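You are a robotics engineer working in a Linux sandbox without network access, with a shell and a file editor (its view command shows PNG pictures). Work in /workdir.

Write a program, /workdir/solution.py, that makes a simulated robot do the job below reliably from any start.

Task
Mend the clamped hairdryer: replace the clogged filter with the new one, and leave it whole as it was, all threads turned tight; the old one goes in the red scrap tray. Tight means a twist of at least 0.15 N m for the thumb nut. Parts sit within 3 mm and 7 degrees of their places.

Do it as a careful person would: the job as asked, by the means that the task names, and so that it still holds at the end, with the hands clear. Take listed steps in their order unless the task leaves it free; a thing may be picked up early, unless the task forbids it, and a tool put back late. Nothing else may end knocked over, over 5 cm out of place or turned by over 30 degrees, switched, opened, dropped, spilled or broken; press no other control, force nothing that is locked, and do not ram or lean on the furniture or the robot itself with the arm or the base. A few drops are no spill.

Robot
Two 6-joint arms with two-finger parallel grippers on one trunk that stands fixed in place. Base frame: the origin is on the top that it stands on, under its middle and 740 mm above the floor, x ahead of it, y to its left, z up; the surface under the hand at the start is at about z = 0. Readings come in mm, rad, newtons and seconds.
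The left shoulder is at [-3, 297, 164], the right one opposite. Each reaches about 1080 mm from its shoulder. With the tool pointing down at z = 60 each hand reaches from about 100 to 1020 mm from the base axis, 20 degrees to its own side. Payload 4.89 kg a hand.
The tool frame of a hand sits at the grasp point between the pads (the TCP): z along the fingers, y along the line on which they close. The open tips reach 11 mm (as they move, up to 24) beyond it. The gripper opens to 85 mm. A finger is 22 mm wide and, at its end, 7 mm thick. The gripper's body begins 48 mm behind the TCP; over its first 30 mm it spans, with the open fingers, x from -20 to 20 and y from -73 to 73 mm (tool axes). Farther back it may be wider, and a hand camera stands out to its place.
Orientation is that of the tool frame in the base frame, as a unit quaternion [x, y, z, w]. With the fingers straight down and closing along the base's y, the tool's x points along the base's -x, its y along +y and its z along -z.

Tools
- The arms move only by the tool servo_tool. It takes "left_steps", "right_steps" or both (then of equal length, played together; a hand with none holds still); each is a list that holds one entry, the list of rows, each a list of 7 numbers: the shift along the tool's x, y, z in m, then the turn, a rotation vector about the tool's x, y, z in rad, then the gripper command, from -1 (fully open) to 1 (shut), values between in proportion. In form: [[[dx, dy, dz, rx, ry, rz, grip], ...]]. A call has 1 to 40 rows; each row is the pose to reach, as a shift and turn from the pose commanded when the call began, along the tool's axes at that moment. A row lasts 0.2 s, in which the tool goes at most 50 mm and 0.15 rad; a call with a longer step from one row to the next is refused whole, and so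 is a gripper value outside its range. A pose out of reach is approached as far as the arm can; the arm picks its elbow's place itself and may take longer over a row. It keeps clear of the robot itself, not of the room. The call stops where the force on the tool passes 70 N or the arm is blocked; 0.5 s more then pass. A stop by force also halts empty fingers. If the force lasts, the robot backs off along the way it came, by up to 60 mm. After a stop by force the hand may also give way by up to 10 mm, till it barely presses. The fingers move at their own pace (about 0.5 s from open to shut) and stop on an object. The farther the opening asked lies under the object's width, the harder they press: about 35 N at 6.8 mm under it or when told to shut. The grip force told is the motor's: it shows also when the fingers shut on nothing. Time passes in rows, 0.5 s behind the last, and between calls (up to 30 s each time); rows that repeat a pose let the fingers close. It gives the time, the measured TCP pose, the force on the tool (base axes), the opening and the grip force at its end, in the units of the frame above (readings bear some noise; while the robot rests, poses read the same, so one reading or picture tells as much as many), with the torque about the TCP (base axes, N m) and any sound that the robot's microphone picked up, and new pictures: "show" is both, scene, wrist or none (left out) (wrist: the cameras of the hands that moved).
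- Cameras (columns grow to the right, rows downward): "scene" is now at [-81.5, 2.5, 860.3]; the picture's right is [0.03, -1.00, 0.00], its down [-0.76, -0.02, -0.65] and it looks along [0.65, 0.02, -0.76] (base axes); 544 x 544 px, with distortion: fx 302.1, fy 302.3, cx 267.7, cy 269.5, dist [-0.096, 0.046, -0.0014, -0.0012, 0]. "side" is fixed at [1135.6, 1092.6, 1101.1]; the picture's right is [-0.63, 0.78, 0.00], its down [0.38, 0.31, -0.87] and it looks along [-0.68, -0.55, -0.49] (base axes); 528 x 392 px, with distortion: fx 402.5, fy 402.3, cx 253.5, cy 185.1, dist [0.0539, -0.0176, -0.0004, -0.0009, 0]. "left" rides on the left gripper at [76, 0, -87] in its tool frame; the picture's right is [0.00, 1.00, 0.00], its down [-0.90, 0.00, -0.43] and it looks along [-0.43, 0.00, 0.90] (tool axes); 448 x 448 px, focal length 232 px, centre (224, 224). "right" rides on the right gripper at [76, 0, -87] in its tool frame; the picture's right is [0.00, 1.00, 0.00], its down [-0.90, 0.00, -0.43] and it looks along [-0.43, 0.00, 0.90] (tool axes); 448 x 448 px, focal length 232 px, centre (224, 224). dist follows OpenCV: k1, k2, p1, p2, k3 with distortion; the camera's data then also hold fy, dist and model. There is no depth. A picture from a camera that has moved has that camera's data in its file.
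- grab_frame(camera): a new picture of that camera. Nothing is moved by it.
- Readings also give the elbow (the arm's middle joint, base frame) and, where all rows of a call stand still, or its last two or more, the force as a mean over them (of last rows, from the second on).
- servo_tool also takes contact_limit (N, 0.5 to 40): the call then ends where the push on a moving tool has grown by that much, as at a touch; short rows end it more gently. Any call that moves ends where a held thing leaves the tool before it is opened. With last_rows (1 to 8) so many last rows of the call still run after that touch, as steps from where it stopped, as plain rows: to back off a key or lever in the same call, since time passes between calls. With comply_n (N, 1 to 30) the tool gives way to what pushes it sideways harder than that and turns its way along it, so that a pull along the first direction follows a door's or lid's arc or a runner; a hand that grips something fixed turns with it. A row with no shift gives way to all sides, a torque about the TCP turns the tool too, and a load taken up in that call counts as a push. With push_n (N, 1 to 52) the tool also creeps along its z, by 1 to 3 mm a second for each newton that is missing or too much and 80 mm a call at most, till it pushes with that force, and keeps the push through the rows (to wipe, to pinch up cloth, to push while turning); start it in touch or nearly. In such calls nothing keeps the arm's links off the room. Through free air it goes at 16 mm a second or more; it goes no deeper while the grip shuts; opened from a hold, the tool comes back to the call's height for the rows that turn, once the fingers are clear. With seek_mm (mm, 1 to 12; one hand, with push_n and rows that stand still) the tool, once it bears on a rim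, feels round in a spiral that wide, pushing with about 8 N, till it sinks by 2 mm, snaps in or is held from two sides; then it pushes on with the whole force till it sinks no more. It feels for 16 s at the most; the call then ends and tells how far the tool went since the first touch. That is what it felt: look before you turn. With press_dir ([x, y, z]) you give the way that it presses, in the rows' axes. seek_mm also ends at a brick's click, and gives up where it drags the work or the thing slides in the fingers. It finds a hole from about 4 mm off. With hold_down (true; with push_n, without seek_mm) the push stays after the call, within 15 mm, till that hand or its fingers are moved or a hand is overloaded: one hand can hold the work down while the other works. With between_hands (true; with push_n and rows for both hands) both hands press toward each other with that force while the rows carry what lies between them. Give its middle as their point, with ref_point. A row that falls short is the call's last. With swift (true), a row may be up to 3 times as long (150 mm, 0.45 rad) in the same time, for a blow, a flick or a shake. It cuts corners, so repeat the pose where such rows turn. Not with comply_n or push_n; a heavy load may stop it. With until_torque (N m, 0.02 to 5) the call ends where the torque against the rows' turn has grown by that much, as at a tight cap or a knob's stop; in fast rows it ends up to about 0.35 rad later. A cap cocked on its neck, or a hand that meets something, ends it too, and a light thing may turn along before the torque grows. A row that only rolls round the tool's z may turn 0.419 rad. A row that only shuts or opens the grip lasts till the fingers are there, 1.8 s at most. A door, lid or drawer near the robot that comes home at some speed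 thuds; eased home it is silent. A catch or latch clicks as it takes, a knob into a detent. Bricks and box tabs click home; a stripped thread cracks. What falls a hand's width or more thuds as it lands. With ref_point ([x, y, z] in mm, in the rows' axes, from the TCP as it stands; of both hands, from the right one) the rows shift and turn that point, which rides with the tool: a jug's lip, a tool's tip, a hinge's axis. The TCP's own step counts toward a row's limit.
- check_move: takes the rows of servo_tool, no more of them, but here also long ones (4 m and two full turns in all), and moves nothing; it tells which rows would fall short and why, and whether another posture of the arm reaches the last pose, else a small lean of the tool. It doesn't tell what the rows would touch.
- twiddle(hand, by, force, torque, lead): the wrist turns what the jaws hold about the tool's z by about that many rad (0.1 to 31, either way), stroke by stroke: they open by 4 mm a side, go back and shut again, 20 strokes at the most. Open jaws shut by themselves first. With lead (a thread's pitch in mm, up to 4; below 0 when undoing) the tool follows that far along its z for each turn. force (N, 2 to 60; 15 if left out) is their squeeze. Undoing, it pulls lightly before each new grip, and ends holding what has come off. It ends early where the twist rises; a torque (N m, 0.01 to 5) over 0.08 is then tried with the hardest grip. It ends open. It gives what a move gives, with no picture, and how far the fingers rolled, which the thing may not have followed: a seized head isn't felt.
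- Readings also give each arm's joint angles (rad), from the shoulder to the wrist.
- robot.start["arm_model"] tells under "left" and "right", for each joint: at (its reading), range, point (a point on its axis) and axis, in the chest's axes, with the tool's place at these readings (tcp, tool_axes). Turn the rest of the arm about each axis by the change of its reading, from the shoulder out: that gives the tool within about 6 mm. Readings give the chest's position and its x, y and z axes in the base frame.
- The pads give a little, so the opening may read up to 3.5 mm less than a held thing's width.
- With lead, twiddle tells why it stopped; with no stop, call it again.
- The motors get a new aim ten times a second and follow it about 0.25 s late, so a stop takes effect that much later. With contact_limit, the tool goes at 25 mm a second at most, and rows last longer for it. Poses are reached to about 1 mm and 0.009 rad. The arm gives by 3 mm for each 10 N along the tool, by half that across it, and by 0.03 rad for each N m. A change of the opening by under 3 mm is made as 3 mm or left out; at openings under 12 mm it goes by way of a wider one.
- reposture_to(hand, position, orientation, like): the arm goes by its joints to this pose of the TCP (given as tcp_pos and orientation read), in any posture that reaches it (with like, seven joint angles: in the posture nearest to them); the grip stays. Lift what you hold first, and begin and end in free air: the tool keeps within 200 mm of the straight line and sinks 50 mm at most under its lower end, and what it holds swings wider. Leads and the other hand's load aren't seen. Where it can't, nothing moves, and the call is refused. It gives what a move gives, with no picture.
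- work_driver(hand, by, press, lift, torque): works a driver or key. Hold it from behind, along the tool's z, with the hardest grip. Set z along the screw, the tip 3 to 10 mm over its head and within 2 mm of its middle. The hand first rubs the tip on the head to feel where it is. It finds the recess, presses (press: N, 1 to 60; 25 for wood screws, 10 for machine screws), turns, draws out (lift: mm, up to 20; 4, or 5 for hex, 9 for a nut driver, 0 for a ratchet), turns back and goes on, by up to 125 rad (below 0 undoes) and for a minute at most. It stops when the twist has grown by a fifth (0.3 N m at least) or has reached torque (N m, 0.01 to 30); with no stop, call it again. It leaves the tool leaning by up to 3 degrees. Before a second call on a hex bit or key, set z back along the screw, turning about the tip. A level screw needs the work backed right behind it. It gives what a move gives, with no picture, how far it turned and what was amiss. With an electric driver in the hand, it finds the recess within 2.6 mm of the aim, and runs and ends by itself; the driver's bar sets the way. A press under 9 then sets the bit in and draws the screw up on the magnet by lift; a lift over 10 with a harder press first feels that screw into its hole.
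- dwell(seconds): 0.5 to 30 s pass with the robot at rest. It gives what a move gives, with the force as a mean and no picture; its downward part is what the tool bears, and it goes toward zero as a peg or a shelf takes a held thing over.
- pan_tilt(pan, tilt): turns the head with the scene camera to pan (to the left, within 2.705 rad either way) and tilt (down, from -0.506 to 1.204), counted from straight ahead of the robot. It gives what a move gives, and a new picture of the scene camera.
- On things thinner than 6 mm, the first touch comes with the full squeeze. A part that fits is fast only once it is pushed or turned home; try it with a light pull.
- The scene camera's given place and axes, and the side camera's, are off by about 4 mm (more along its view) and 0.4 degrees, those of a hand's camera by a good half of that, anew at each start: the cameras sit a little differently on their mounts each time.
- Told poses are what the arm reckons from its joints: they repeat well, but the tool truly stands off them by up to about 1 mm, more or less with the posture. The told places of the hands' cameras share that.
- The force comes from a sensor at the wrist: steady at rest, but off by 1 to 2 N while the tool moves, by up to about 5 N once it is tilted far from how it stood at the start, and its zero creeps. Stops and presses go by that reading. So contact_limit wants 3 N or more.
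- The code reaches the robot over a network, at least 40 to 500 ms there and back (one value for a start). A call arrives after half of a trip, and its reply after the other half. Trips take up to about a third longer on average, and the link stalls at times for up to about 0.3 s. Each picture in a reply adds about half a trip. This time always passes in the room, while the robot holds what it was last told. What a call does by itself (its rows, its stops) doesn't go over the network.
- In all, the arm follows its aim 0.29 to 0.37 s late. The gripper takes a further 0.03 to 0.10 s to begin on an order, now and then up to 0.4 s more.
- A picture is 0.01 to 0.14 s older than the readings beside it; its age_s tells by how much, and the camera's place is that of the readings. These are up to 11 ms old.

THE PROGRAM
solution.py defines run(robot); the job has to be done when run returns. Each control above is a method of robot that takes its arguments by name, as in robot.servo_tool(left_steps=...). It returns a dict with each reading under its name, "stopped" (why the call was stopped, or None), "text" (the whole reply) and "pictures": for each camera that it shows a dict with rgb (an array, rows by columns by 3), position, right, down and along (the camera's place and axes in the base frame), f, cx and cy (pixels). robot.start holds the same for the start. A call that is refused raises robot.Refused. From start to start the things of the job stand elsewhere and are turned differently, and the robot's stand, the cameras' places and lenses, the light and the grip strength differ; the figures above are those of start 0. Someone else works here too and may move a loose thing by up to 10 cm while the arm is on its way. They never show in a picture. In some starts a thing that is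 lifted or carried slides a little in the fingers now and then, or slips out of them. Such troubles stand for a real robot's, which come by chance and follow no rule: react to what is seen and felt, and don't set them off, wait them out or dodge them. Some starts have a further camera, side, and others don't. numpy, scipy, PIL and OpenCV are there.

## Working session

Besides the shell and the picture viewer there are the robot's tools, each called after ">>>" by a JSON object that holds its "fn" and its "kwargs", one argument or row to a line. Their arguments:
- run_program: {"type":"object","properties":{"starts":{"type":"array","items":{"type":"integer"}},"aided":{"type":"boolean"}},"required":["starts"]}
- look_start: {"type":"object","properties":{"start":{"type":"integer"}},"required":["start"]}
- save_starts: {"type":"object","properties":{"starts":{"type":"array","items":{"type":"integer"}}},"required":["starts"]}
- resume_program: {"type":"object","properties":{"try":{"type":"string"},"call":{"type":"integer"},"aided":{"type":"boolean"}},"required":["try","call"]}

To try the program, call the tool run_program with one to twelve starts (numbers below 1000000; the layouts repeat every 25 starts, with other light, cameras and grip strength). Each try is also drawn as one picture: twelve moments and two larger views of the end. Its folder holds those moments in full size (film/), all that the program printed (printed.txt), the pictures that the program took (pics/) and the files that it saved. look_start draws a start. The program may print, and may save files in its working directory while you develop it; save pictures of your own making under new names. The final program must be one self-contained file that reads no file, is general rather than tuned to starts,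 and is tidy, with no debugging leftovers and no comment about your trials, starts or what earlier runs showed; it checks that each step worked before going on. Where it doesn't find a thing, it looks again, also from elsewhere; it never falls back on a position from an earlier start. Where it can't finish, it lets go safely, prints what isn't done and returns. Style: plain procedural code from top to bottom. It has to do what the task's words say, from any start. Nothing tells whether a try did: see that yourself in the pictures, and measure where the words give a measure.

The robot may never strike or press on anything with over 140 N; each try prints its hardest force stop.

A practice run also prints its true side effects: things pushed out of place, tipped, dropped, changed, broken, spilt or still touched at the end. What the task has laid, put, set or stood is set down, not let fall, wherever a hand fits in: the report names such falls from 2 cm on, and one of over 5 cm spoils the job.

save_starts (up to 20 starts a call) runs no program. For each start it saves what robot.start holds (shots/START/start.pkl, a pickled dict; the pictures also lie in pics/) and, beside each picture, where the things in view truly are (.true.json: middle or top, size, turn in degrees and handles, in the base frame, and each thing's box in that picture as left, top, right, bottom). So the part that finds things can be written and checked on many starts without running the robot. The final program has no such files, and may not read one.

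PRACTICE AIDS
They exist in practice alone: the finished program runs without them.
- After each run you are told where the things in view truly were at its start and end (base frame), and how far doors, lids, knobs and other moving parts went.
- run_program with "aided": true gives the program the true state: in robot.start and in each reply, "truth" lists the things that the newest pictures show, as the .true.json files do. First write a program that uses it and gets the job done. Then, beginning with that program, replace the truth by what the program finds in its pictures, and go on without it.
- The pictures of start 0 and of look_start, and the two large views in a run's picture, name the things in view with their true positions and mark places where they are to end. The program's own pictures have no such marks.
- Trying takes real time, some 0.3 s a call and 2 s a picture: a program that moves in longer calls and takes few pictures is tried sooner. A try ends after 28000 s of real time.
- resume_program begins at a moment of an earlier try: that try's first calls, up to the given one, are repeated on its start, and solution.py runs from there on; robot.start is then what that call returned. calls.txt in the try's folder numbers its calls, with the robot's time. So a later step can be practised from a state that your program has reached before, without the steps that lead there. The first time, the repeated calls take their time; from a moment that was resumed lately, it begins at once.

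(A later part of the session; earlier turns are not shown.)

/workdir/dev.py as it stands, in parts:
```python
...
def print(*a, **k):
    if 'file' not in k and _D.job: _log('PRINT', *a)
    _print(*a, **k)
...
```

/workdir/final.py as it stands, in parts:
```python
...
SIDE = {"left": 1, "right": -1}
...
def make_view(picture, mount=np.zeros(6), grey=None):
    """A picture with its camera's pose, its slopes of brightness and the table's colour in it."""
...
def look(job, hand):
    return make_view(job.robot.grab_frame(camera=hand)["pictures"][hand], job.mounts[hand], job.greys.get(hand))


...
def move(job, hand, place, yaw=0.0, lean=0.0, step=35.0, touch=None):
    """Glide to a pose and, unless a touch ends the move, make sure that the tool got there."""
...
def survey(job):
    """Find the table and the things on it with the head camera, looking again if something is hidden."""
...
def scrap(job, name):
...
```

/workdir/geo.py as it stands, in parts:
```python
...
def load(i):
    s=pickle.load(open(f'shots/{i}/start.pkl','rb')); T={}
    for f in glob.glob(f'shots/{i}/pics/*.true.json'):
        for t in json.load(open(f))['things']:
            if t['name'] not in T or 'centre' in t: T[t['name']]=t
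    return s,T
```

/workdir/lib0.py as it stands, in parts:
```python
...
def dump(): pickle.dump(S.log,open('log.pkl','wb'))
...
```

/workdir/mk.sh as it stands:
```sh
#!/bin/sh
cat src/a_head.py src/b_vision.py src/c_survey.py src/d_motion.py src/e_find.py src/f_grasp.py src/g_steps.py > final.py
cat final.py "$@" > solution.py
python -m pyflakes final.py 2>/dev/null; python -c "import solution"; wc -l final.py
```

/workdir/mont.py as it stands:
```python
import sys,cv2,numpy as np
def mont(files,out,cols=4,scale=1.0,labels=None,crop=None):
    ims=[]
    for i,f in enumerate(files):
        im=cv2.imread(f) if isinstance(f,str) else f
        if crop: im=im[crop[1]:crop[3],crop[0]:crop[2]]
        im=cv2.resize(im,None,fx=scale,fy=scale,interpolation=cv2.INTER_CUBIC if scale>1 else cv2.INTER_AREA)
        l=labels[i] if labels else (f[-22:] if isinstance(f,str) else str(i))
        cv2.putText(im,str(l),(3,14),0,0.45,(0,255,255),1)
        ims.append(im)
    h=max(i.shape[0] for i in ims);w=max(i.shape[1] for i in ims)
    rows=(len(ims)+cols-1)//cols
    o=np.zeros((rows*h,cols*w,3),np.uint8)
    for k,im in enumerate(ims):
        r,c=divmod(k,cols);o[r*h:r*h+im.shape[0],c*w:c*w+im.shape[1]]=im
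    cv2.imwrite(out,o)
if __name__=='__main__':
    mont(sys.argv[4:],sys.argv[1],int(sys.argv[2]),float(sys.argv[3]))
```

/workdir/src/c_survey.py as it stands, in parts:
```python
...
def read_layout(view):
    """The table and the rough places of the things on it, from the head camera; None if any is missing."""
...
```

```bash
cd /workdir && cat src/f_grasp.py; cat dev.py; ls shots/1003 shots/1003/pics
```

```text
# ---------------------------------------------------------------- room for the hand

def dryer_gap(job, points, top=NUT_TOP):
    """How far points keep from the dryer, built up to a height, and from its stud and clamp."""
    local = into_frame(points, job.axis, job.handle)
    gaps = []
    for start, end in DRYER_RODS:
        way = (end - start)[:3]
        share = np.clip((local - start[:3]) @ way / (way @ way), 0, 1)
        nearest = start + share[..., None] * (end - start)
        gaps.append(np.linalg.norm(local - nearest[..., :3], axis=-1) - nearest[..., 3])
    stud = np.maximum(distance(points, job.axis) - STUD_RADIUS, points[..., 2] - STUD_TOP)
    return np.minimum(np.maximum(np.min(gaps, axis=0), points[..., 2] - top), stud)


def leaflet_gap(job, points):
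    """How far points keep from the leaflet, whose board leans back toward the robot."""
    foot = job.layout.leaflet
    ahead, across, height = np.moveaxis(into_frame(points, foot.middle, foot.yaw), -1, 0)
    off_board = ahead * np.cos(LEAFLET_LEAN) + height * np.sin(LEAFLET_LEAN)
    return np.max([off_board, height - LEAFLET_HEIGHT, abs(across) - 320], axis=0)


def gap(job, name, points):
    """How far points keep from everything but one part."""
    height = points[..., 2]
    gaps = [height, dryer_gap(job, points, PARTS[name].seat if on_dryer(job, job.poses[name]) else NUT_TOP),
            leaflet_gap(job, points), np.maximum(off_plate(job, points), height - PLATE_TOP)]
    for kind, tray in job.trays.items():
        rim = outside_rectangle(into_frame(points, tray.middle, tray.yaw), TRAY_HALF)
        gaps += [np.maximum(rim, height - TRAY_FLOOR), np.maximum(abs(rim + 2) - 3, height - TRAY_RIMS[kind])]
    for other, pose in job.poses.items():
        if other != name and not on_dryer(job, pose):
            top = pose.middle[2] + rest_height(other, pose.turn)
            gaps.append(np.maximum(distance(points, pose.middle) - PARTS[other].radius - 2, height - top))
    return np.min(gaps, axis=0)


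def hand_balls(hand, place, turn, opening, width):
    """Middles and radii of balls that fill the hand, its camera and its wrist, as the fingers shut to a width."""
    tip, side = tip_reach(width), opening / 2
    finger = [(x, y + 3.5, tip - 3.5, 3.5) for x in (-7.5, 0, 7.5) for y in np.linspace(side, width / 2, 3)]
    finger += [(-5, side + 5, tip - 14, 6), (5, side + 5, tip - 14, 6), (0, side + 9, tip - 30, 12),
               (0, side + 14, -30, 16), (0, 53, -63, 20), (0, 20, -63, 20)]
    balls = np.array(finger + [(x, -y, z, radius) for x, y, z, radius in finger] + [
        (0, 0, -110, 42), (0, 0, -170, 46), (0, 0, -242, 62), (*CAMERA, 28), (45, 0, -105, 28)])
    middles = place + turn.apply(balls[:, :3])
    wrist, arm = middles[-3], spin(-SIDE[hand] * swing(hand, middles[-3]))
    outward = arm.apply([0, SIDE[hand], 0])
    housing = wrist + 100 * SIDE[hand] * np.cross(outward, turn.apply(UP))
    return np.vstack([middles, housing, housing + 127 * outward]), np.append(balls[:, 3], [62, 62])


def hand_room(job, hand, name, place, yaw, lean, opening, width):
    """How far the hand keeps from other things in a pose and on its way out; far below zero if out of reach."""
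    turn = attitude(yaw, lean)
    way = np.linspace(place, gate(place, turn), 4)
    way = np.vstack([way, np.linspace(way[-1], [*way[-1, :2], TRAVEL_HEIGHT], 5)[1:]])
    rooms = []
    for part_of_way in (way[:3], way[3:]):
        balls, radii = hand_balls(hand, part_of_way[0], turn, opening, width)
        balls = balls + (part_of_way - part_of_way[0])[:, None]
        spans = np.linalg.norm(balls[:, -1] - SHOULDERS[hand], axis=1)
        wound = SIDE[hand] * yaw + swing(hand, balls[0, -2])
        if abs(wound) > 2.95 or spans.min() < FOLD or spans.max() > STRETCH + 20:
            return -np.inf
        rooms.append((gap(job, name, balls) - radii).min())
    return min(rooms)


def passes_low(job, place, turn):
    """Whether the hand and its part have room over a place at every height down to the carrying height."""
    name = job.held.name
    width, place = 2 * PARTS[name].radius, np.array([*place[:2], CARRY_HEIGHT])
    balls, radii = hand_balls(job.hand, place, turn, width, width)
    balls = np.vstack([balls, place + turn.apply([[-20, 0, 17], [20, 0, 17]])])
    column = np.outer(np.arange(0, TRAVEL_HEIGHT - CARRY_HEIGHT, 20), UP)
    return (gap(job, name, balls + column[:, None]) - np.append(radii, [10, 10])).min() > 22


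def righting_lean(name, axis):
    """The hand's lean that stands a part, with this axis in the tool frame, most nearly upright; and the tilt left."""
    choices = []
    for sense in (1,) if name in (COVER, NUT) else (1, -1):
        needed = np.arctan2(sense * axis[0], -sense * axis[2])
        lean = np.clip(needed, -0.4, 1.0) if abs(needed) > 0.12 else 0.0
        choices.append((lean, abs(needed - lean)))
    return min(choices, key=lambda choice: choice[1])


def plan_grasps(job, hand, name, pose):
    """The ways to take a part across its rim with room for the hand, the plainest first."""
    part, axis = PARTS[name], pose.turn.apply(UP)
    if on_stud(job, name, pose):
        return [SimpleNamespace(place=pose.middle + part.reach * UP, yaw=0.0, lean=0.0, opening=2 * part.radius + 14)]
    width = part.shut if name in FOAM else 2 * part.radius
    if np.hypot(axis[0], axis[1]) < 0.12:
        yaws, middle = YAWS, pose.middle
    else:
        yaws, middle = wrap(np.arctan2(axis[1], axis[0]) + np.array([0, np.pi])), pose.middle - 2.5 * UP
    grasps = []
    for yaw, lean in product(yaws, (0.0, -0.25, 0.25, -0.5, 0.5, 0.75, 1.0)):
        turn = attitude(yaw, lean)
        cost = 6 * abs(lean) + 0.4 * abs(yaw) + 10 * righting_lean(name, turn.apply(axis, inverse=True))[1]
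        for higher, spare in ((0, 14), (0, 8), (3, 14), (3, 8), (6, 14), (6, 8)):
            place, opening = middle + higher * UP - part.reach * turn.apply(UP), 2 * part.radius + spare
            room = hand_room(job, hand, name, place, yaw, lean, opening, width)
            if room > -1 and higher < rest_height(name, pose.turn) + 11 * abs(np.sin(lean)):
                grasps.append(SimpleNamespace(place=place, yaw=yaw, lean=lean, opening=opening,
                                              cost=cost + 0.4 * higher - 0.1 * spare + 5 * max(0, 1 - room)))
    return sorted(grasps, key=lambda grasp: grasp.cost)


def plan_drags(job, name, pose):
    """The ways to lay shut fingertips on a part and draw it toward the wrist, into the most open place first."""
    top = pose.middle + (rest_height(name, pose.turn) + 4) * UP
    rim = pose.middle + circle(PARTS[name].radius, count=12)[0]
    drags = []
    for hand, yaw, lean in product(SIDE, YAWS, (0.5, -0.5, 0.75, -0.75, 1.0)):
        place = top - attitude(yaw, lean).apply([-11 * np.sign(lean), 0, tip_reach(0)])
        pull = spin(yaw).apply([DRAG * np.sign(lean), 0, 0])
        room = min(hand_room(job, hand, name, place + share * pull, yaw, lean, 0, 0) for share in (0, 0.5, 1))
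        if room > 1 and plan_values(job.layout.inland, job.layout.places, top + pull) > 60:
            free = np.mean([gap(job, name, rim + share * pull).min() for share in (0.2, 0.4, 0.7, 1)])
            merit = free + 0.1 * dryer_gap(job, top + pull + 90 * UP) + 0.5 * min(room, 8) - abs(yaw) - abs(lean)
            drags.append(SimpleNamespace(hand=hand, place=place, yaw=yaw, lean=lean, opening=0.0,
                                         pull=pull, merit=merit))
    return sorted(drags, key=lambda drag: -drag.merit)


def parking_costs(job, hand, name):
    """The free places on a hand's side of the table, and how awkward each is to reach."""
    layout = job.layout
    places = layout.places[layout.room > 45]
    places = places[SIDE[hand] * (places[:, 1] - job.axis[1]) > 0]
    places = places[(dryer_gap(job, places + HANDLE_HEIGHT * UP) > 104) & (leaflet_gap(job, places) > 90)]
    places = places[into_frame(places, layout.leaflet.middle, layout.leaflet.yaw)[:, 0] > 30]
    for kind in job.trays:
        places = places[~in_tray(job, kind, places, -55)]
    for other, pose in job.poses.items():
        places = places if other == name else places[distance(places, pose.middle) > 95]
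    cramped = np.maximum(0, 90 - plan_values(layout.room, layout.places, places))
    brink = np.maximum(0, 130 - plan_values(layout.inland, layout.places, places))
    outward = np.maximum(0, -0.2 - swing(hand, places))
    return places, 0.4 * distance(places, job.axis) + 3 * (cramped + brink) + 1000 * outward


def roomier_hand(job):
    """The hand on whose side three parts are set aside more easily."""
    def awkwardness(hand):
        places, costs = parking_costs(job, hand, NUT)
        for _ in range(2):
            if len(places):
                apart = distance(places, places[costs.argmin()]) > 95
                places, costs = places[apart], costs[apart]
        return costs.min(initial=np.inf)

    return min(SIDE, key=awkwardness)


# ======== development hooks
import pickle as _pk, time as _tm, traceback as _tb
np.set_printoptions(precision=1, suppress=True, linewidth=200)
_D = SimpleNamespace(pics=[], f=None, truth=None, job=None)
def _log(*a):
    if _D.f is None: _D.f = open('dev.txt', 'w')
    print('%6.1f' % (_D.job.state['time'] if _D.job else 0), *a, file=_D.f, flush=True)
def _tru(name):
    for t in _D.truth or []:
        if t['name'] == name: return t
def _err(name, pose):
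    t = _tru(name)
    s = '%s tilt %.1f sc %.2f' % (pose.middle, np.degrees(tilt(pose.turn)), pose.score)
    return s + (' ERR %s ttilt %s' % (pose.middle - t['centre'], t['tilt']) if t and 'centre' in t else '')
def look(job, hand):
    r = job.robot.grab_frame(camera=hand); _D.truth = r.get('truth'); _D.job = job
    p = r['pictures'][hand]
    _D.pics.append(dict(cam=hand, pic=p, mount=job.mounts[hand], grey=job.greys.get(hand), truth=_D.truth, t=job.state['time'],
                        tcp=job.state[hand + '_tcp_pos'], ori=job.state[hand + '_orientation'], w=job.state[hand + '_width'], held=job.held and job.held.name))
    return make_view(p, job.mounts[hand], job.greys.get(hand))
def _wrap(name, after):
    f = globals()[name]
    def g(*a, **k):
        r = f(*a, **k); after(r, *a, **k); return r
    globals()[name] = g
def _cmd(r, job, control, **k):
    _D.job = job; job.calls = getattr(job, 'calls', 0) + 1
    if r or control == 'twiddle' or 'seek_mm' in k or 'until_torque' in k:
        h = k.get('hand') or ('left' if 'left_steps' in k else 'right'); s = job.state
        _log('   ', control, h, np.array(s[h + '_tcp_pos']), 'F', s[h + '_wrist_force'], 'T', s[h + '_torque'], 'w', s[h + '_width'], s[h + '_grip_force'], 'seek' * ('seek_mm' in k), (r or '')[:90])
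_wrap('command', _cmd)
_wrap('find', lambda r, job, name, hand: _log('find', name, 'pic', len(_D.pics) - 1, _err(name, r)))
_wrap('confirm', lambda r, job, name, views, pose: r is None and _log('  reject', name, 'pic', len(_D.pics) - 1, _err(name, pose)))
_wrap('held_pose', lambda r, job, view=None: view is not None and _log('  held', job.held.name, 'pic', len(_D.pics) - 1, 'slide', r.middle - held_pose(job).middle, 'w', job.state[job.hand + '_width'], job.state[job.hand + '_grip_force'], _err(job.held.name, r)))
_wrap('centre_edges', lambda r, view, edges, guess, half: half == 3.2 and _log('  stud', r[0], 'off', r[0] - guess, '%.2f' % r[1]))
_wrap('calibrate', lambda r, job, hand: _log('cal', hand, job.mounts[hand][:3], np.degrees(job.mounts[hand][3:]), job.axis, 'handle %.0f' % np.degrees(job.handle), (_tru('clamped hairdryer') or {}).get('yaw'), (_tru(NUT) or {}).get('centre')))
_wrap('read_tray', lambda r, view, kind, guess, half: _log('  tray', kind, r and (r.middle[:2], round(np.degrees(r.yaw))), [(t.get('centre'), t['yaw']) for t in _D.truth or [] if kind in t['name']]))
_wrap('plan_grasps', lambda r, job, hand, name, pose: _log('  grasps', hand, len(r), r and 'yaw %.2f lean %.2f open %.0f z %.1f cost %.1f' % (r[0].yaw, r[0].lean, r[0].opening, r[0].place[2], getattr(r[0], 'cost', 0))))
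_wrap('recentre', lambda r, view, name, pose, half: _log('  recheck', half, name, 'pic', len(_D.pics) - 1, r.middle - pose.middle, _err(name, r)))
_wrap('set_down', lambda r, job, place, yaw=0, lean=0: _log('  set down', job.hand, place, 'yaw %.2f lean %.2f' % (yaw, lean), 'swing %.2f' % swing(job.hand, place)))
_move = move
def move(job, hand, place, yaw=0.0, lean=0.0, **k):
    try: return _move(job, hand, place, yaw, lean, **k)
    except Blocked:
        _log('  BLOCKED', np.array(place), '%.2f %.2f' % (yaw, lean), 'at', tool_pose(job, hand)[0], '%.2f %.2f' % tool_angles(job, hand), job.state[hand + '_joint angles'], job.state['text'][:200].replace('\n', ' ')); raise
_print = print
def print(*a, **k):
    if 'file' not in k and _D.job: _log('PRINT', *a)
    _print(*a, **k)
_run = run
def run(robot):
    t0 = _tm.time()
    try: _run(robot)
    except Exception: _print(_tb.format_exc()[-900:])
    _print('pics', len(_D.pics), 'real %.0f cpu %.0f' % (_tm.time() - t0, _tm.process_time()), 'sim %.0f' % _D.job.state['time'])
    _pk.dump(_D.pics, open('pics.pkl', 'wb'))
shots/1003:
pics
start.pkl

shots/1003/pics:
000_left.json
000_left.png
000_left.true.json
000_right.json
000_right.png
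000_right.true.json
000_scene.json
000_scene.png
000_scene.true.json
000_side.json
000_side.png
000_side.true.json
```

```bash
cd /workdir && cat dv.py; cat > t22.py <<'E'
from dv import *
ims=[];labs=[]
for n in map(int,sys.argv[1:]):
    st=pickle.load(open(f'shots/{n}/start.pkl','rb'))
    print(n,[k for k in st if k not in('arm_model',)], st['left_tcp_pos'], st['right_tcp_pos'])
    print(st['text'][:1500])
    for c in ('scene','left','right'):
        p=st['pictures'][c]; ims.append(cv2.resize(p['rgb'][...,::-1],(448,448))); labs.append(f'{n} {c}')
mont(ims,'v/a.png',3,1.0,labels=labs)
E
python t22.py 1003 1008 1011 | cut -c1-900
```

```text
import pickle,sys,time
from final import *
from mont import mont
np.set_printoptions(precision=2,suppress=True,linewidth=200)
def P(run): return pickle.load(open(f'runs/{run}/pics.pkl','rb'))
def V(e): return make_view(e['pic'],e['mount'],e['grey'])
def T(e,name):
    for t in e['truth'] or []:
        if t['name']==name: return t
def crop(e,c,half=45,out=300):
    v=V(e); uv=project(v,np.array(c,float)); s=np.linalg.norm(project(v,np.array(c,float)+half*v.axes[:,0])-uv)
    k=out/(2*s); M=np.array([[k,0,out/2-k*uv[0]],[0,k,out/2-k*uv[1]]])
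    im=cv2.warpAffine(e['pic']['rgb'][...,::-1].copy(),M,(out,out),flags=cv2.INTER_CUBIC)
    return im,(lambda X:(project(v,X)@M[:,:2].T+M[:,2]))
def show(run,idx,cols=4,scale=0.8):
    p=P(run); mont([p[i]['pic']['rgb'][...,::-1].copy() for i in idx],'v/a.png',cols,scale,labels=['%d t=%.0f'%(i,p[i]['t']) for i in idx])
1003 ['stopped', 'text', 'time', 'left_tcp_pos', 'left_orientation', 'left_wrist_force', 'left_torque', 'left_width', 'left_grip_force', 'left_joint angles', 'left_elbow', 'right_tcp_pos', 'right_orientation', 'right_wrist_force', 'right_torque', 'right_width', 'right_grip_force', 'right_joint angles', 'right_elbow', 'chest position', 'chest axes', 'pictures'] [468.1, 309.4, 425.8] [379.0, -85.0, 455.3]
time: 0.0
left_tcp_pos: [468.1, 309.4, 425.8]
left_orientation: [0.0, 1.0, 0.0, 0.0]
left_wrist_force: [-0.2, 0.0, 0.0]
left_torque: [0.0, -0.02, 0.0]
left_width: 85.2
left_grip_force: 0.1
left_joint angles: [-0.058, -0.192, 0.0, 1.541, 1.347, 1.571, -0.058]
left_elbow: [-20.9, 408.2, 580.9]
right_tcp_pos: [379.0, -85.0, 455.3]
right_orientation: [0.0, 1.0, 0.0, 0.0]
right_wrist_force: [-0.1, -0.1, 0.1]
right_torque: [0.01, 0.0, 0.0]
right_width: 85.2
right_grip_force: 0.0
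right_joint angles: [0.517, -0.079, 0.0, 1.367, 1.286, 1.571, 0.517]
right_elbow: [27.0, -430.0, 588.1]
chest position: [-0.2, -0.2, 164.1]
chest axes: [[1.0, 0.0, 0.0], [0.0, 1.0, 0.0], [0.0, 0.0, 1.0]]
1008 ['stopped', 'text', 'time', 'left_tcp_pos', 'left_orientation', 'left_wrist_force', 'left_torque', 'left_width', 'left_grip_force', 'left_joint angles', 'left_elbow', 'right_tcp_pos', 'right_orientation', 'right_wrist_force', 'right_torque', 'right_width', 'right_grip_force', 'right_joint angles', 'right_elbow', 'chest position', 'chest axes', 'pictures'] [518.1, 216.0, 410.2] [493.3, -267.8, 369.1]
time: 0.0
left_tcp_pos: [518.1, 216.0, 410.2]
left_orientation: [0.0, 1.0, 0.0, 0.0]
left_wrist_force: [-0.5, 0.1, -0.2]
left_torque: [-0.02, -0.06, 0.0]
left_width: 85.1
left_grip_force: 0.0
left_joint angles: [0.148, -0.009, 0.0, 1.417, 1.408, 1.571, 0.148]
left_elbow: [55.0, 414.0, 589.0]
right_tcp_pos: [493.3, -267.8, 369.1]
right_orientation: [0.0, 1.0, 0.0, 0.0]
right_wrist_force: [-0.2, 0.1, 0.0]
right_torque: [-0.03, -0.01, 0.0]
right_width: 85.1
right_grip_force: 0.1
right_joint angles: [0.042, -0.122, 0.0, 1.628, 1.504, 1.571, 0.042]
right_elbow: [8.0, -414.9, 586.1]
chest position: [-0.1, 0.0, 163.9]
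chest axes: [[1.0, 0.0, 0.0], [0.0, 1.0, 0.0], [0.0, 0.0, 1.0]]
1011 ['stopped', 'text', 'time', 'left_tcp_pos', 'left_orientation', 'left_wrist_force', 'left_torque', 'left_width', 'left_grip_force', 'left_joint angles', 'left_elbow', 'right_tcp_pos', 'right_orientation', 'right_wrist_force', 'right_torque', 'right_width', 'right_grip_force', 'right_joint angles', 'right_elbow', 'chest position', 'chest axes', 'pictures'] [556.8, 69.7, 376.5] [466.1, -312.0, 458.3]
time: 0.0
left_tcp_pos: [556.8, 69.7, 376.5]
left_orientation: [0.0, 1.0, 0.0, 0.0]
left_wrist_force: [0.0, 0.1, -0.1]
left_torque: [-0.01, 0.0, 0.0]
left_width: 85.1
left_grip_force: 0.1
left_joint angles: [0.391, 0.244, 0.0, 1.218, 1.463, 1.571, 0.391]
left_elbow: [151.9, 374.0, 576.1]
right_tcp_pos: [466.1, -312.0, 458.3]
right_orientation: [-0.001, 1.0, 0.0, 0.0]
right_wrist_force: [0.0, 0.1, -0.4]
right_torque: [-0.01, 0.0, 0.01]
right_width: 85.1
right_grip_force: 0.0
right_joint angles: [-0.065, -0.178, 0.0, 1.443, 1.265, 1.571, -0.065]
right_elbow: [-15.0, -408.0, 582.0]
chest position: [0.1, 0.2, 164.0]
chest axes: [[1.0, 0.0, 0.0], [0.0, 1.0, 0.0], [0.0, 0.0, 1.0]]
```

View /workdir/v/a.png

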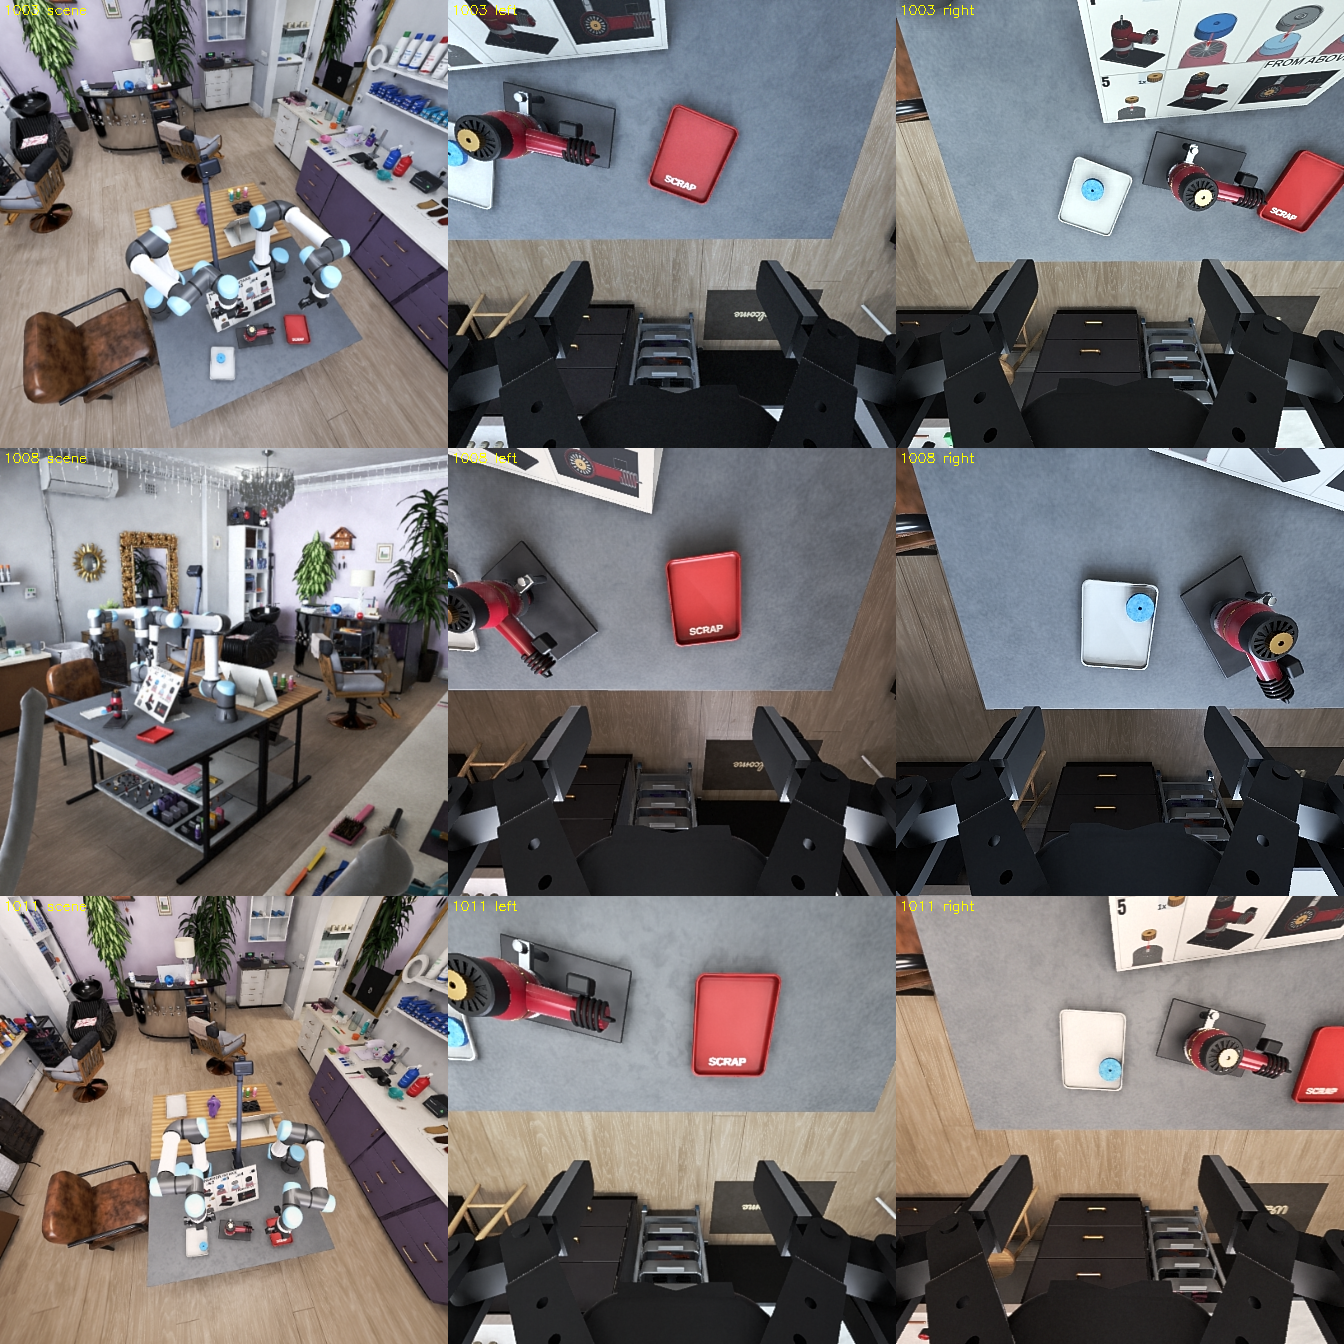

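```bash
cd /workdir && cp -r src src_e12 && cat > t23.py <<'E'
from dv import *
import glob,json
R=[]
for d in sorted(glob.glob('shots/*'),key=lambda d:int(d[6:])):
    n=int(d[6:]); st=pickle.load(open(d+'/start.pkl','rb'))
    if 'head pan, tilt' not in st: print(n,'no head'); continue
    L=read_layout(make_view(st['pictures']['scene']))
    q=L.places[L.inland>0]
    R.append([*st['left_tcp_pos'],*st['right_tcp_pos'],*q.min(0)[:2],*q.max(0)[:2],*L.leaflet.middle[:2],L.leaflet.yaw,*L.scrap[:2],*L.spare[:2],*L.axis])
R=np.array(R); print(len(R)); print(R.min(0)); print(np.median(R,0)); print(R.max(0))
E
python t23.py
```

```text
1003 no head
1008 no head
1011 no head
81
[ 368.8    33.    350.6   411.8  -475.3   350.8    81.   -696.    660.    492.    298.35 -242.92   -0.35  456.    154.69  454.51 -422.15  423.41 -153.73]
[ 473.1   182.6   402.1   506.1  -259.9   394.     81.   -585.    729.    597.    336.89  -10.51    0.05  531.36  250.96  545.07 -280.73  535.99  -22.42]
[ 582.2   358.1   459.    611.2   -70.4   455.6   102.   -468.    798.    714.    428.89  217.      0.2   645.27  394.62  609.76 -102.9   639.24  112.88]
```

```bash
cd /workdir && cat > surv.py <<'E'


import pickle as _pk
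def run(robot):
    job = SimpleNamespace(robot=robot, state=robot.start, hand=None, held=None, greys={},
        mounts={hand: np.zeros(6) for hand in SIDE}, openings={hand: 85.0 for hand in SIDE})
    out = []
    for hand, side in SIDE.items():
        move(job, hand, [440, side * 250, 560])
    for hand in SIDE:
        out.append(look(job, hand).picture)
    _pk.dump(out, open('survey.pkl', 'wb'))
E
./mk.sh surv.py
```

```text
1522 final.py
```

>>> {"fn": "run_program", "kwargs": {
  "starts": [1003,1008,1011,0,1,2,3,5,6,7,8,9],
  "aided": true
}}

```text
start 1003: the program ran to its end; ended at 4 s after 4 calls; force stops 0; side effects: none; picture: runs/028_start1003/film.png
truly, at the start (base frame, mm): clamped hairdryer middle [420.0, 84.0, 95.0], turned 77.0 degrees; new filter middle [467.0, -148.0, 12.0], turned -102.0 degrees; lint screen middle [424.0, 47.0, 172.0], turned 77.0 degrees; intake cover middle [424.0, 47.0, 167.0], turned 77.0 degrees; thumb nut middle [424.0, 47.0, 189.0], turned 77.0 degrees; red scrap tray top [478.0, 348.0, 5.0], turned 69.0 degrees; red scrap tray middle [478.0, 348.0, 11.0], turned 69.0 degrees; dryer leaflet middle [210.0, 84.0, 133.0], turned 95.0 degrees
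truly, at the end (base frame, mm): clamped hairdryer middle [420.0, 84.0, 95.0], turned 77.0 degrees; new filter middle [467.0, -148.0, 12.0], turned -102.0 degrees; lint screen middle [424.0, 47.0, 172.0], turned 77.0 degrees; intake cover middle [424.0, 47.0, 167.0], turned 77.0 degrees; thumb nut middle [424.0, 47.0, 189.0], turned 77.0 degrees; red scrap tray top [478.0, 348.0, 5.0], turned 69.0 degrees

start 1008: the program ran to its end; ended at 5 s after 4 calls; force stops 0; side effects: none; picture: runs/028_start1008/film.png
truly, at the start (base frame, mm): clamped hairdryer middle [528.0, -52.0, 95.0], turned 34.0 degrees; new filter middle [495.0, -234.0, 12.0], turned 158.0 degrees; lint screen middle [506.0, -81.0, 172.0], turned 34.0 degrees; intake cover middle [506.0, -81.0, 167.0], turned 34.0 degrees; thumb nut middle [506.0, -81.0, 189.0], turned 34.0 degrees; red scrap tray top [517.0, 282.0, 5.0], turned 97.0 degrees; spares tray middle [535.0, -277.0, 6.0], turned 85.0 degrees; red scrap tray middle [517.0, 282.0, 11.0], turned 97.0 degrees
truly, at the end (base frame, mm): clamped hairdryer middle [528.0, -52.0, 95.0], turned 34.0 degrees; new filter middle [495.0, -234.0, 12.0], turned 158.0 degrees; lint screen middle [506.0, -81.0, 172.0], turned 34.0 degrees; intake cover middle [506.0, -81.0, 167.0], turned 34.0 degrees; thumb nut middle [506.0, -81.0, 189.0], turned 34.0 degrees; red scrap tray top [517.0, 282.0, 5.0], turned 97.0 degrees

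start 1011: the program ran to its end; ended at 5 s after 4 calls; force stops 0; side effects: none; picture: runs/028_start1011/film.png
truly, at the start (base frame, mm): clamped hairdryer middle [454.0, -114.0, 95.0], turned 76.0 degrees; new filter middle [517.0, -332.0, 12.0], turned 162.0 degrees; lint screen middle [457.0, -151.0, 172.0], turned 76.0 degrees; intake cover middle [457.0, -151.0, 167.0], turned 76.0 degrees; thumb nut middle [457.0, -151.0, 189.0], turned 76.0 degrees; red scrap tray top [511.0, 178.0, 5.0], turned 89.0 degrees; red scrap tray middle [511.0, 178.0, 11.0], turned 89.0 degrees
truly, at the end (base frame, mm): clamped hairdryer middle [454.0, -114.0, 95.0], turned 76.0 degrees; new filter middle [517.0, -332.0, 12.0], turned 162.0 degrees; lint screen middle [457.0, -151.0, 172.0], turned 76.0 degrees; intake cover middle [457.0, -151.0, 167.0], turned 76.0 degrees; thumb nut middle [457.0, -151.0, 189.0], turned 76.0 degrees; red scrap tray top [511.0, 178.0, 5.0], turned 89.0 degrees

start 0: the program ran to its end; ended at 4 s after 4 calls; force stops 0; side effects: none; picture: runs/028_start0/film.png
truly, at the start (base frame, mm): clamped hairdryer middle [579.0, -32.0, 95.0], turned 31.0 degrees; new filter middle [588.0, -280.0, 12.0], turned -76.0 degrees; lint screen middle [555.0, -61.0, 172.0], turned 31.0 degrees; intake cover middle [555.0, -61.0, 167.0], turned 31.0 degrees; thumb nut middle [555.0, -61.0, 189.0], turned 31.0 degrees; red scrap tray top [614.0, 231.0, 5.0], turned 67.0 degrees; dryer leaflet middle [311.0, -5.0, 133.0], turned 91.0 degrees
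truly, at the end (base frame, mm): clamped hairdryer middle [579.0, -32.0, 95.0], turned 31.0 degrees; new filter middle [588.0, -280.0, 12.0], turned -76.0 degrees; lint screen middle [555.0, -61.0, 172.0], turned 31.0 degrees; intake cover middle [555.0, -61.0, 167.0], turned 31.0 degrees; thumb nut middle [555.0, -61.0, 189.0], turned 31.0 degrees; red scrap tray top [614.0, 231.0, 5.0], turned 67.0 degrees

start 1: the program ran to its end; ended at 5 s after 4 calls; force stops 0; side effects: none; picture: runs/028_start1/film.png
truly, at the start (base frame, mm): clamped hairdryer middle [584.0, -142.0, 95.0], turned 65.0 degrees; new filter middle [505.0, -346.0, 12.0], turned -20.0 degrees; lint screen middle [580.0, -179.0, 172.0], turned 65.0 degrees; intake cover middle [580.0, -179.0, 167.0], turned 65.0 degrees; thumb nut middle [580.0, -179.0, 189.0], turned 65.0 degrees; red scrap tray top [545.0, 151.0, 5.0], turned 79.0 degrees; spares tray middle [508.0, -390.0, 6.0], turned 70.0 degrees; red scrap tray middle [545.0, 151.0, 11.0], turned 79.0 degrees; dryer leaflet middle [226.0, -67.0, 133.0], turned 99.0 degrees
truly, at the end (base frame, mm): clamped hairdryer middle [584.0, -142.0, 95.0], turned 65.0 degrees; new filter middle [505.0, -346.0, 12.0], turned -20.0 degrees; lint screen middle [580.0, -179.0, 172.0], turned 65.0 degrees; intake cover middle [580.0, -179.0, 167.0], turned 65.0 degrees; thumb nut middle [580.0, -179.0, 189.0], turned 65.0 degrees; red scrap tray top [545.0, 151.0, 5.0], turned 79.0 degrees

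start 2: the program ran to its end; ended at 4 s after 4 calls; force stops 0; side effects: none; picture: runs/028_start2/film.png
truly, at the start (base frame, mm): clamped hairdryer middle [565.0, 48.0, 95.0], turned 50.0 degrees; new filter middle [551.0, -260.0, 12.0], turned -75.0 degrees; lint screen middle [551.0, 13.0, 172.0], turned 50.0 degrees; intake cover middle [551.0, 13.0, 167.0], turned 50.0 degrees; thumb nut middle [551.0, 13.0, 189.0], turned 50.0 degrees; red scrap tray top [478.0, 299.0, 5.0], turned 99.0 degrees; spares tray middle [547.0, -301.0, 6.0], turned 94.0 degrees; red scrap tray middle [478.0, 299.0, 11.0], turned 99.0 degrees
truly, at the end (base frame, mm): clamped hairdryer middle [565.0, 48.0, 95.0], turned 50.0 degrees; new filter middle [551.0, -260.0, 12.0], turned -75.0 degrees; lint screen middle [551.0, 13.0, 172.0], turned 50.0 degrees; intake cover middle [551.0, 13.0, 167.0], turned 50.0 degrees; thumb nut middle [551.0, 13.0, 189.0], turned 50.0 degrees; red scrap tray top [478.0, 299.0, 5.0], turned 99.0 degrees

start 3: the program ran to its end; ended at 4 s after 4 calls; force stops 0; side effects: none; picture: runs/028_start3/film.png
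truly, at the start (base frame, mm): clamped hairdryer middle [420.0, 84.0, 95.0], turned 77.0 degrees; new filter middle [467.0, -148.0, 12.0], turned -102.0 degrees; lint screen middle [424.0, 47.0, 172.0], turned 77.0 degrees; intake cover middle [424.0, 47.0, 167.0], turned 77.0 degrees; thumb nut middle [424.0, 47.0, 189.0], turned 77.0 degrees; red scrap tray top [478.0, 348.0, 5.0], turned 69.0 degrees; spares tray middle [492.0, -147.0, 6.0], turned 69.0 degrees; red scrap tray middle [478.0, 348.0, 11.0], turned 69.0 degrees
truly, at the end (base frame, mm): clamped hairdryer middle [420.0, 84.0, 95.0], turned 77.0 degrees; new filter middle [467.0, -148.0, 12.0], turned -102.0 degrees; lint screen middle [424.0, 47.0, 172.0], turned 77.0 degrees; intake cover middle [424.0, 47.0, 167.0], turned 77.0 degrees; thumb nut middle [424.0, 47.0, 189.0], turned 77.0 degrees; red scrap tray top [478.0, 348.0, 5.0], turned 69.0 degrees

start 5: the program ran to its end; ended at 5 s after 4 calls; force stops 0; side effects: none; picture: runs/028_start5/film.png
truly, at the start (base frame, mm): clamped hairdryer middle [613.0, 69.0, 95.0], turned 57.0 degrees; new filter middle [532.0, -276.0, 12.0], turned 73.0 degrees; lint screen middle [604.0, 33.0, 172.0], turned 57.0 degrees; intake cover middle [604.0, 33.0, 167.0], turned 57.0 degrees; thumb nut middle [604.0, 33.0, 189.0], turned 57.0 degrees; red scrap tray top [588.0, 277.0, 5.0], turned 91.0 degrees; red scrap tray middle [588.0, 277.0, 11.0], turned 91.0 degrees; spares tray middle [567.0, -285.0, 6.0], turned 91.0 degrees; dryer leaflet middle [301.0, 26.0, 133.0], turned 101.0 degrees
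truly, at the end (base frame, mm): clamped hairdryer middle [613.0, 69.0, 95.0], turned 57.0 degrees; new filter middle [532.0, -276.0, 12.0], turned 73.0 degrees; lint screen middle [604.0, 33.0, 172.0], turned 57.0 degrees; intake cover middle [604.0, 33.0, 167.0], turned 57.0 degrees; thumb nut middle [604.0, 33.0, 189.0], turned 57.0 degrees; red scrap tray top [588.0, 277.0, 5.0], turned 91.0 degrees

start 6: the program ran to its end; ended at 5 s after 4 calls; force stops 0; side effects: none; picture: runs/028_start6/film.png
truly, at the start (base frame, mm): clamped hairdryer middle [504.0, -25.0, 95.0], turned 122.0 degrees; new filter middle [509.0, -329.0, 12.0], turned 140.0 degrees; lint screen middle [532.0, -49.0, 172.0], turned 122.0 degrees; intake cover middle [532.0, -49.0, 167.0], turned 122.0 degrees; thumb nut middle [532.0, -49.0, 189.0], turned 122.0 degrees; red scrap tray top [501.0, 200.0, 5.0], turned 88.0 degrees; spares tray middle [548.0, -309.0, 6.0], turned 92.0 degrees; red scrap tray middle [501.0, 200.0, 11.0], turned 88.0 degrees
truly, at the end (base frame, mm): clamped hairdryer middle [504.0, -25.0, 95.0], turned 122.0 degrees; new filter middle [509.0, -329.0, 12.0], turned 140.0 degrees; lint screen middle [532.0, -49.0, 172.0], turned 122.0 degrees; intake cover middle [532.0, -49.0, 167.0], turned 122.0 degrees; thumb nut middle [532.0, -49.0, 189.0], turned 122.0 degrees; red scrap tray top [501.0, 200.0, 5.0], turned 88.0 degrees

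start 7: the program ran to its end; ended at 4 s after 4 calls; force stops 0; side effects: none; picture: runs/028_start7/film.png
truly, at the start (base frame, mm): clamped hairdryer middle [514.0, -11.0, 95.0], turned 87.0 degrees; new filter middle [489.0, -305.0, 12.0], turned 92.0 degrees; lint screen middle [524.0, -46.0, 172.0], turned 87.0 degrees; intake cover middle [524.0, -46.0, 167.0], turned 87.0 degrees; thumb nut middle [524.0, -46.0, 189.0], turned 87.0 degrees; red scrap tray top [451.0, 208.0, 5.0], turned 92.0 degrees; red scrap tray middle [451.0, 208.0, 11.0], turned 92.0 degrees; spares tray middle [520.0, -304.0, 6.0], turned 103.0 degrees
truly, at the end (base frame, mm): clamped hairdryer middle [514.0, -11.0, 95.0], turned 87.0 degrees; new filter middle [489.0, -305.0, 12.0], turned 92.0 degrees; lint screen middle [524.0, -46.0, 172.0], turned 87.0 degrees; intake cover middle [524.0, -46.0, 167.0], turned 87.0 degrees; thumb nut middle [524.0, -46.0, 189.0], turned 87.0 degrees; red scrap tray top [451.0, 208.0, 5.0], turned 92.0 degrees

start 8: the program ran to its end; ended at 4 s after 4 calls; force stops 0; side effects: none; picture: runs/028_start8/film.png
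truly, at the start (base frame, mm): clamped hairdryer middle [528.0, -52.0, 95.0], turned 34.0 degrees; new filter middle [495.0, -234.0, 12.0], turned 158.0 degrees; lint screen middle [506.0, -81.0, 172.0], turned 34.0 degrees; intake cover middle [506.0, -81.0, 167.0], turned 34.0 degrees; thumb nut middle [506.0, -81.0, 189.0], turned 34.0 degrees; red scrap tray top [517.0, 282.0, 5.0], turned 97.0 degrees; spares tray middle [535.0, -277.0, 6.0], turned 85.0 degrees
truly, at the end (base frame, mm): clamped hairdryer middle [528.0, -52.0, 95.0], turned 34.0 degrees; new filter middle [495.0, -234.0, 12.0], turned 158.0 degrees; lint screen middle [506.0, -81.0, 172.0], turned 34.0 degrees; intake cover middle [506.0, -81.0, 167.0], turned 34.0 degrees; thumb nut middle [506.0, -81.0, 189.0], turned 34.0 degrees; red scrap tray top [517.0, 282.0, 5.0], turned 97.0 degrees

start 9: the program ran to its end; ended at 4 s after 4 calls; force stops 0; side effects: none; picture: runs/028_start9/film.png
truly, at the start (base frame, mm): clamped hairdryer middle [616.0, -42.0, 95.0], turned 114.0 degrees; new filter middle [554.0, -304.0, 12.0], turned -74.0 degrees; lint screen middle [641.0, -69.0, 172.0], turned 114.0 degrees; intake cover middle [641.0, -69.0, 167.0], turned 114.0 degrees; thumb nut middle [641.0, -69.0, 189.0], turned 114.0 degrees; red scrap tray top [592.0, 234.0, 5.0], turned 86.0 degrees; red scrap tray middle [592.0, 234.0, 11.0], turned 86.0 degrees; dryer leaflet middle [298.0, 15.0, 133.0], turned 100.0 degrees; spares tray middle [551.0, -289.0, 6.0], turned 105.0 degrees
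truly, at the end (base frame, mm): clamped hairdryer middle [616.0, -42.0, 95.0], turned 114.0 degrees; new filter middle [554.0, -304.0, 12.0], turned -74.0 degrees; intake cover middle [641.0, -69.0, 167.0], turned 114.0 degrees; thumb nut middle [641.0, -69.0, 189.0], turned 114.0 degrees; red scrap tray top [592.0, 234.0, 5.0], turned 86.0 degrees
```

```bash
cd /workdir && cat > t24.py <<'E'
from dv import *
import glob
ims=[];labs=[]
for d in sorted(glob.glob('runs/028_*'))[:6]:
    for p in pickle.load(open(d+'/survey.pkl','rb'))[::-1]:
        ims.append(p['rgb'][:300,:,::-1].copy()); labs.append(d[14:])
mont(ims,'v/a.png',4,0.8,labels=labs)
E
python t24.py
```

```text
(no output)
```

View /workdir/v/a.png

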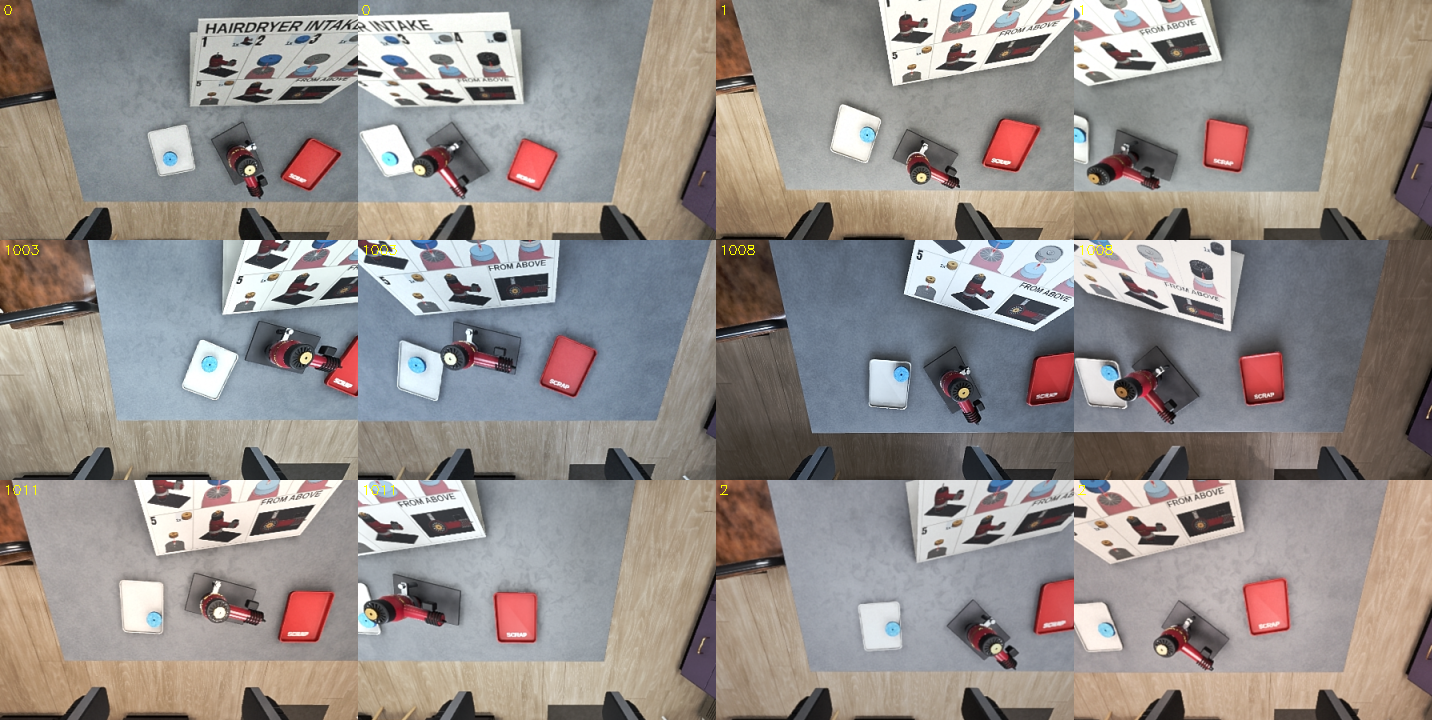

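```bash
cd /workdir && cat ed.py && grep -n "leaflet_gap\|layout.leaflet\|\"dist\"" src/*.py
```

```text
import re
def sub(f,old,new,cnt=1):
    p='src/'+f+'.py' if not f.endswith('.py') else f; s=open(p).read()
    assert s.count(old)>=1,(f,old[:60]); open(p,'w').write(s.replace(old,new) if cnt==0 else s.replace(old,new,cnt))
def fn(f,name,new):
    """replace a whole top-level function"""
    p='src/'+f+'.py'; s=open(p).read()
    m=re.search(r'^def '+name+r'\(.*?(?=^\S|\Z)',s[0:],re.S|re.M) if False else None
    i=s.index('\ndef '+name+'(')+1; m=re.search(r'\n\n\n(?=\S)',s[i:]); j=i+m.end() if m else len(s)
    new=new.strip('\n'); open(p,'w').write(s[:i]+((new+('\n\n\n' if m else '\n')) if new else '')+s[j:])
F=('a_head','b_vision','c_survey','d_motion','e_find','f_grasp','g_steps')
def S(old,new):
    hit=[f for f in F if old in open(f'src/{f}.py').read()]; assert len(hit)==1,(hit,old[:70]); sub(hit[0],old,new)
def FN(name,new):
    hit=[f for f in F if '\ndef '+name+'(' in open(f'src/{f}.py').read()]; assert len(hit)==1,name; fn(hit[0],name,new)
src/b_vision.py:26:    if "dist" in picture:
src/b_vision.py:27:        k1, k2, p1, p2, k3 = picture["dist"]
src/e_find.py:141:    foot = job.layout.leaflet
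src/e_find.py:198:                and leaflet_gap(job, middle) > -10 and plan_values(layout.inland, layout.places, middle) > 0):
src/f_grasp.py:18:def leaflet_gap(job, points):
src/f_grasp.py:20:    foot = job.layout.leaflet
src/f_grasp.py:30:            leaflet_gap(job, points), np.maximum(off_plate(job, points), height - PLATE_TOP)]
src/f_grasp.py:138:    places = places[(dryer_gap(job, places + HANDLE_HEIGHT * UP) > 104) & (leaflet_gap(job, places) > 90)]
src/f_grasp.py:139:    places = places[into_frame(places, layout.leaflet.middle, layout.leaflet.yaw)[:, 0] > 30]
```

```bash
cd /workdir && cat > t25.py <<'E'
from dv import *
import glob,collections
C=collections.Counter()
for d in glob.glob('shots/*'):
    st=pickle.load(open(d+'/start.pkl','rb'))
    for h in SIDE:
        p=st['pictures'][h]; pl,tn=np.array(st[h+'_tcp_pos']),Rotation.from_quat(st[h+'_orientation'])
        C[(p['rgb'].shape,round(p['f']),round(p['cx']),round(p['cy']),'dist' in p,tuple(np.round(tn.apply(p['position']-pl,inverse=True)/3)*3),tuple(np.round(tn.apply(p['along'],inverse=True),1)))]+=1
for k,v in C.items(): print(v,k)
E
python t25.py | cut -c1-250 | head -30
```

```text
53 ((448, 448, 3), 232, 224, 224, False, (np.float64(75.0), np.float64(-0.0), np.float64(-87.0)), (np.float64(-0.4), np.float64(0.0), np.float64(0.9)))
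28 ((448, 448, 3), 232, 224, 224, False, (np.float64(75.0), np.float64(0.0), np.float64(-84.0)), (np.float64(-0.4), np.float64(0.0), np.float64(0.9)))
65 ((448, 448, 3), 232, 224, 224, False, (np.float64(78.0), np.float64(-0.0), np.float64(-87.0)), (np.float64(-0.4), np.float64(0.0), np.float64(0.9)))
22 ((448, 448, 3), 232, 224, 224, False, (np.float64(78.0), np.float64(0.0), np.float64(-84.0)), (np.float64(-0.4), np.float64(0.0), np.float64(0.9)))
```

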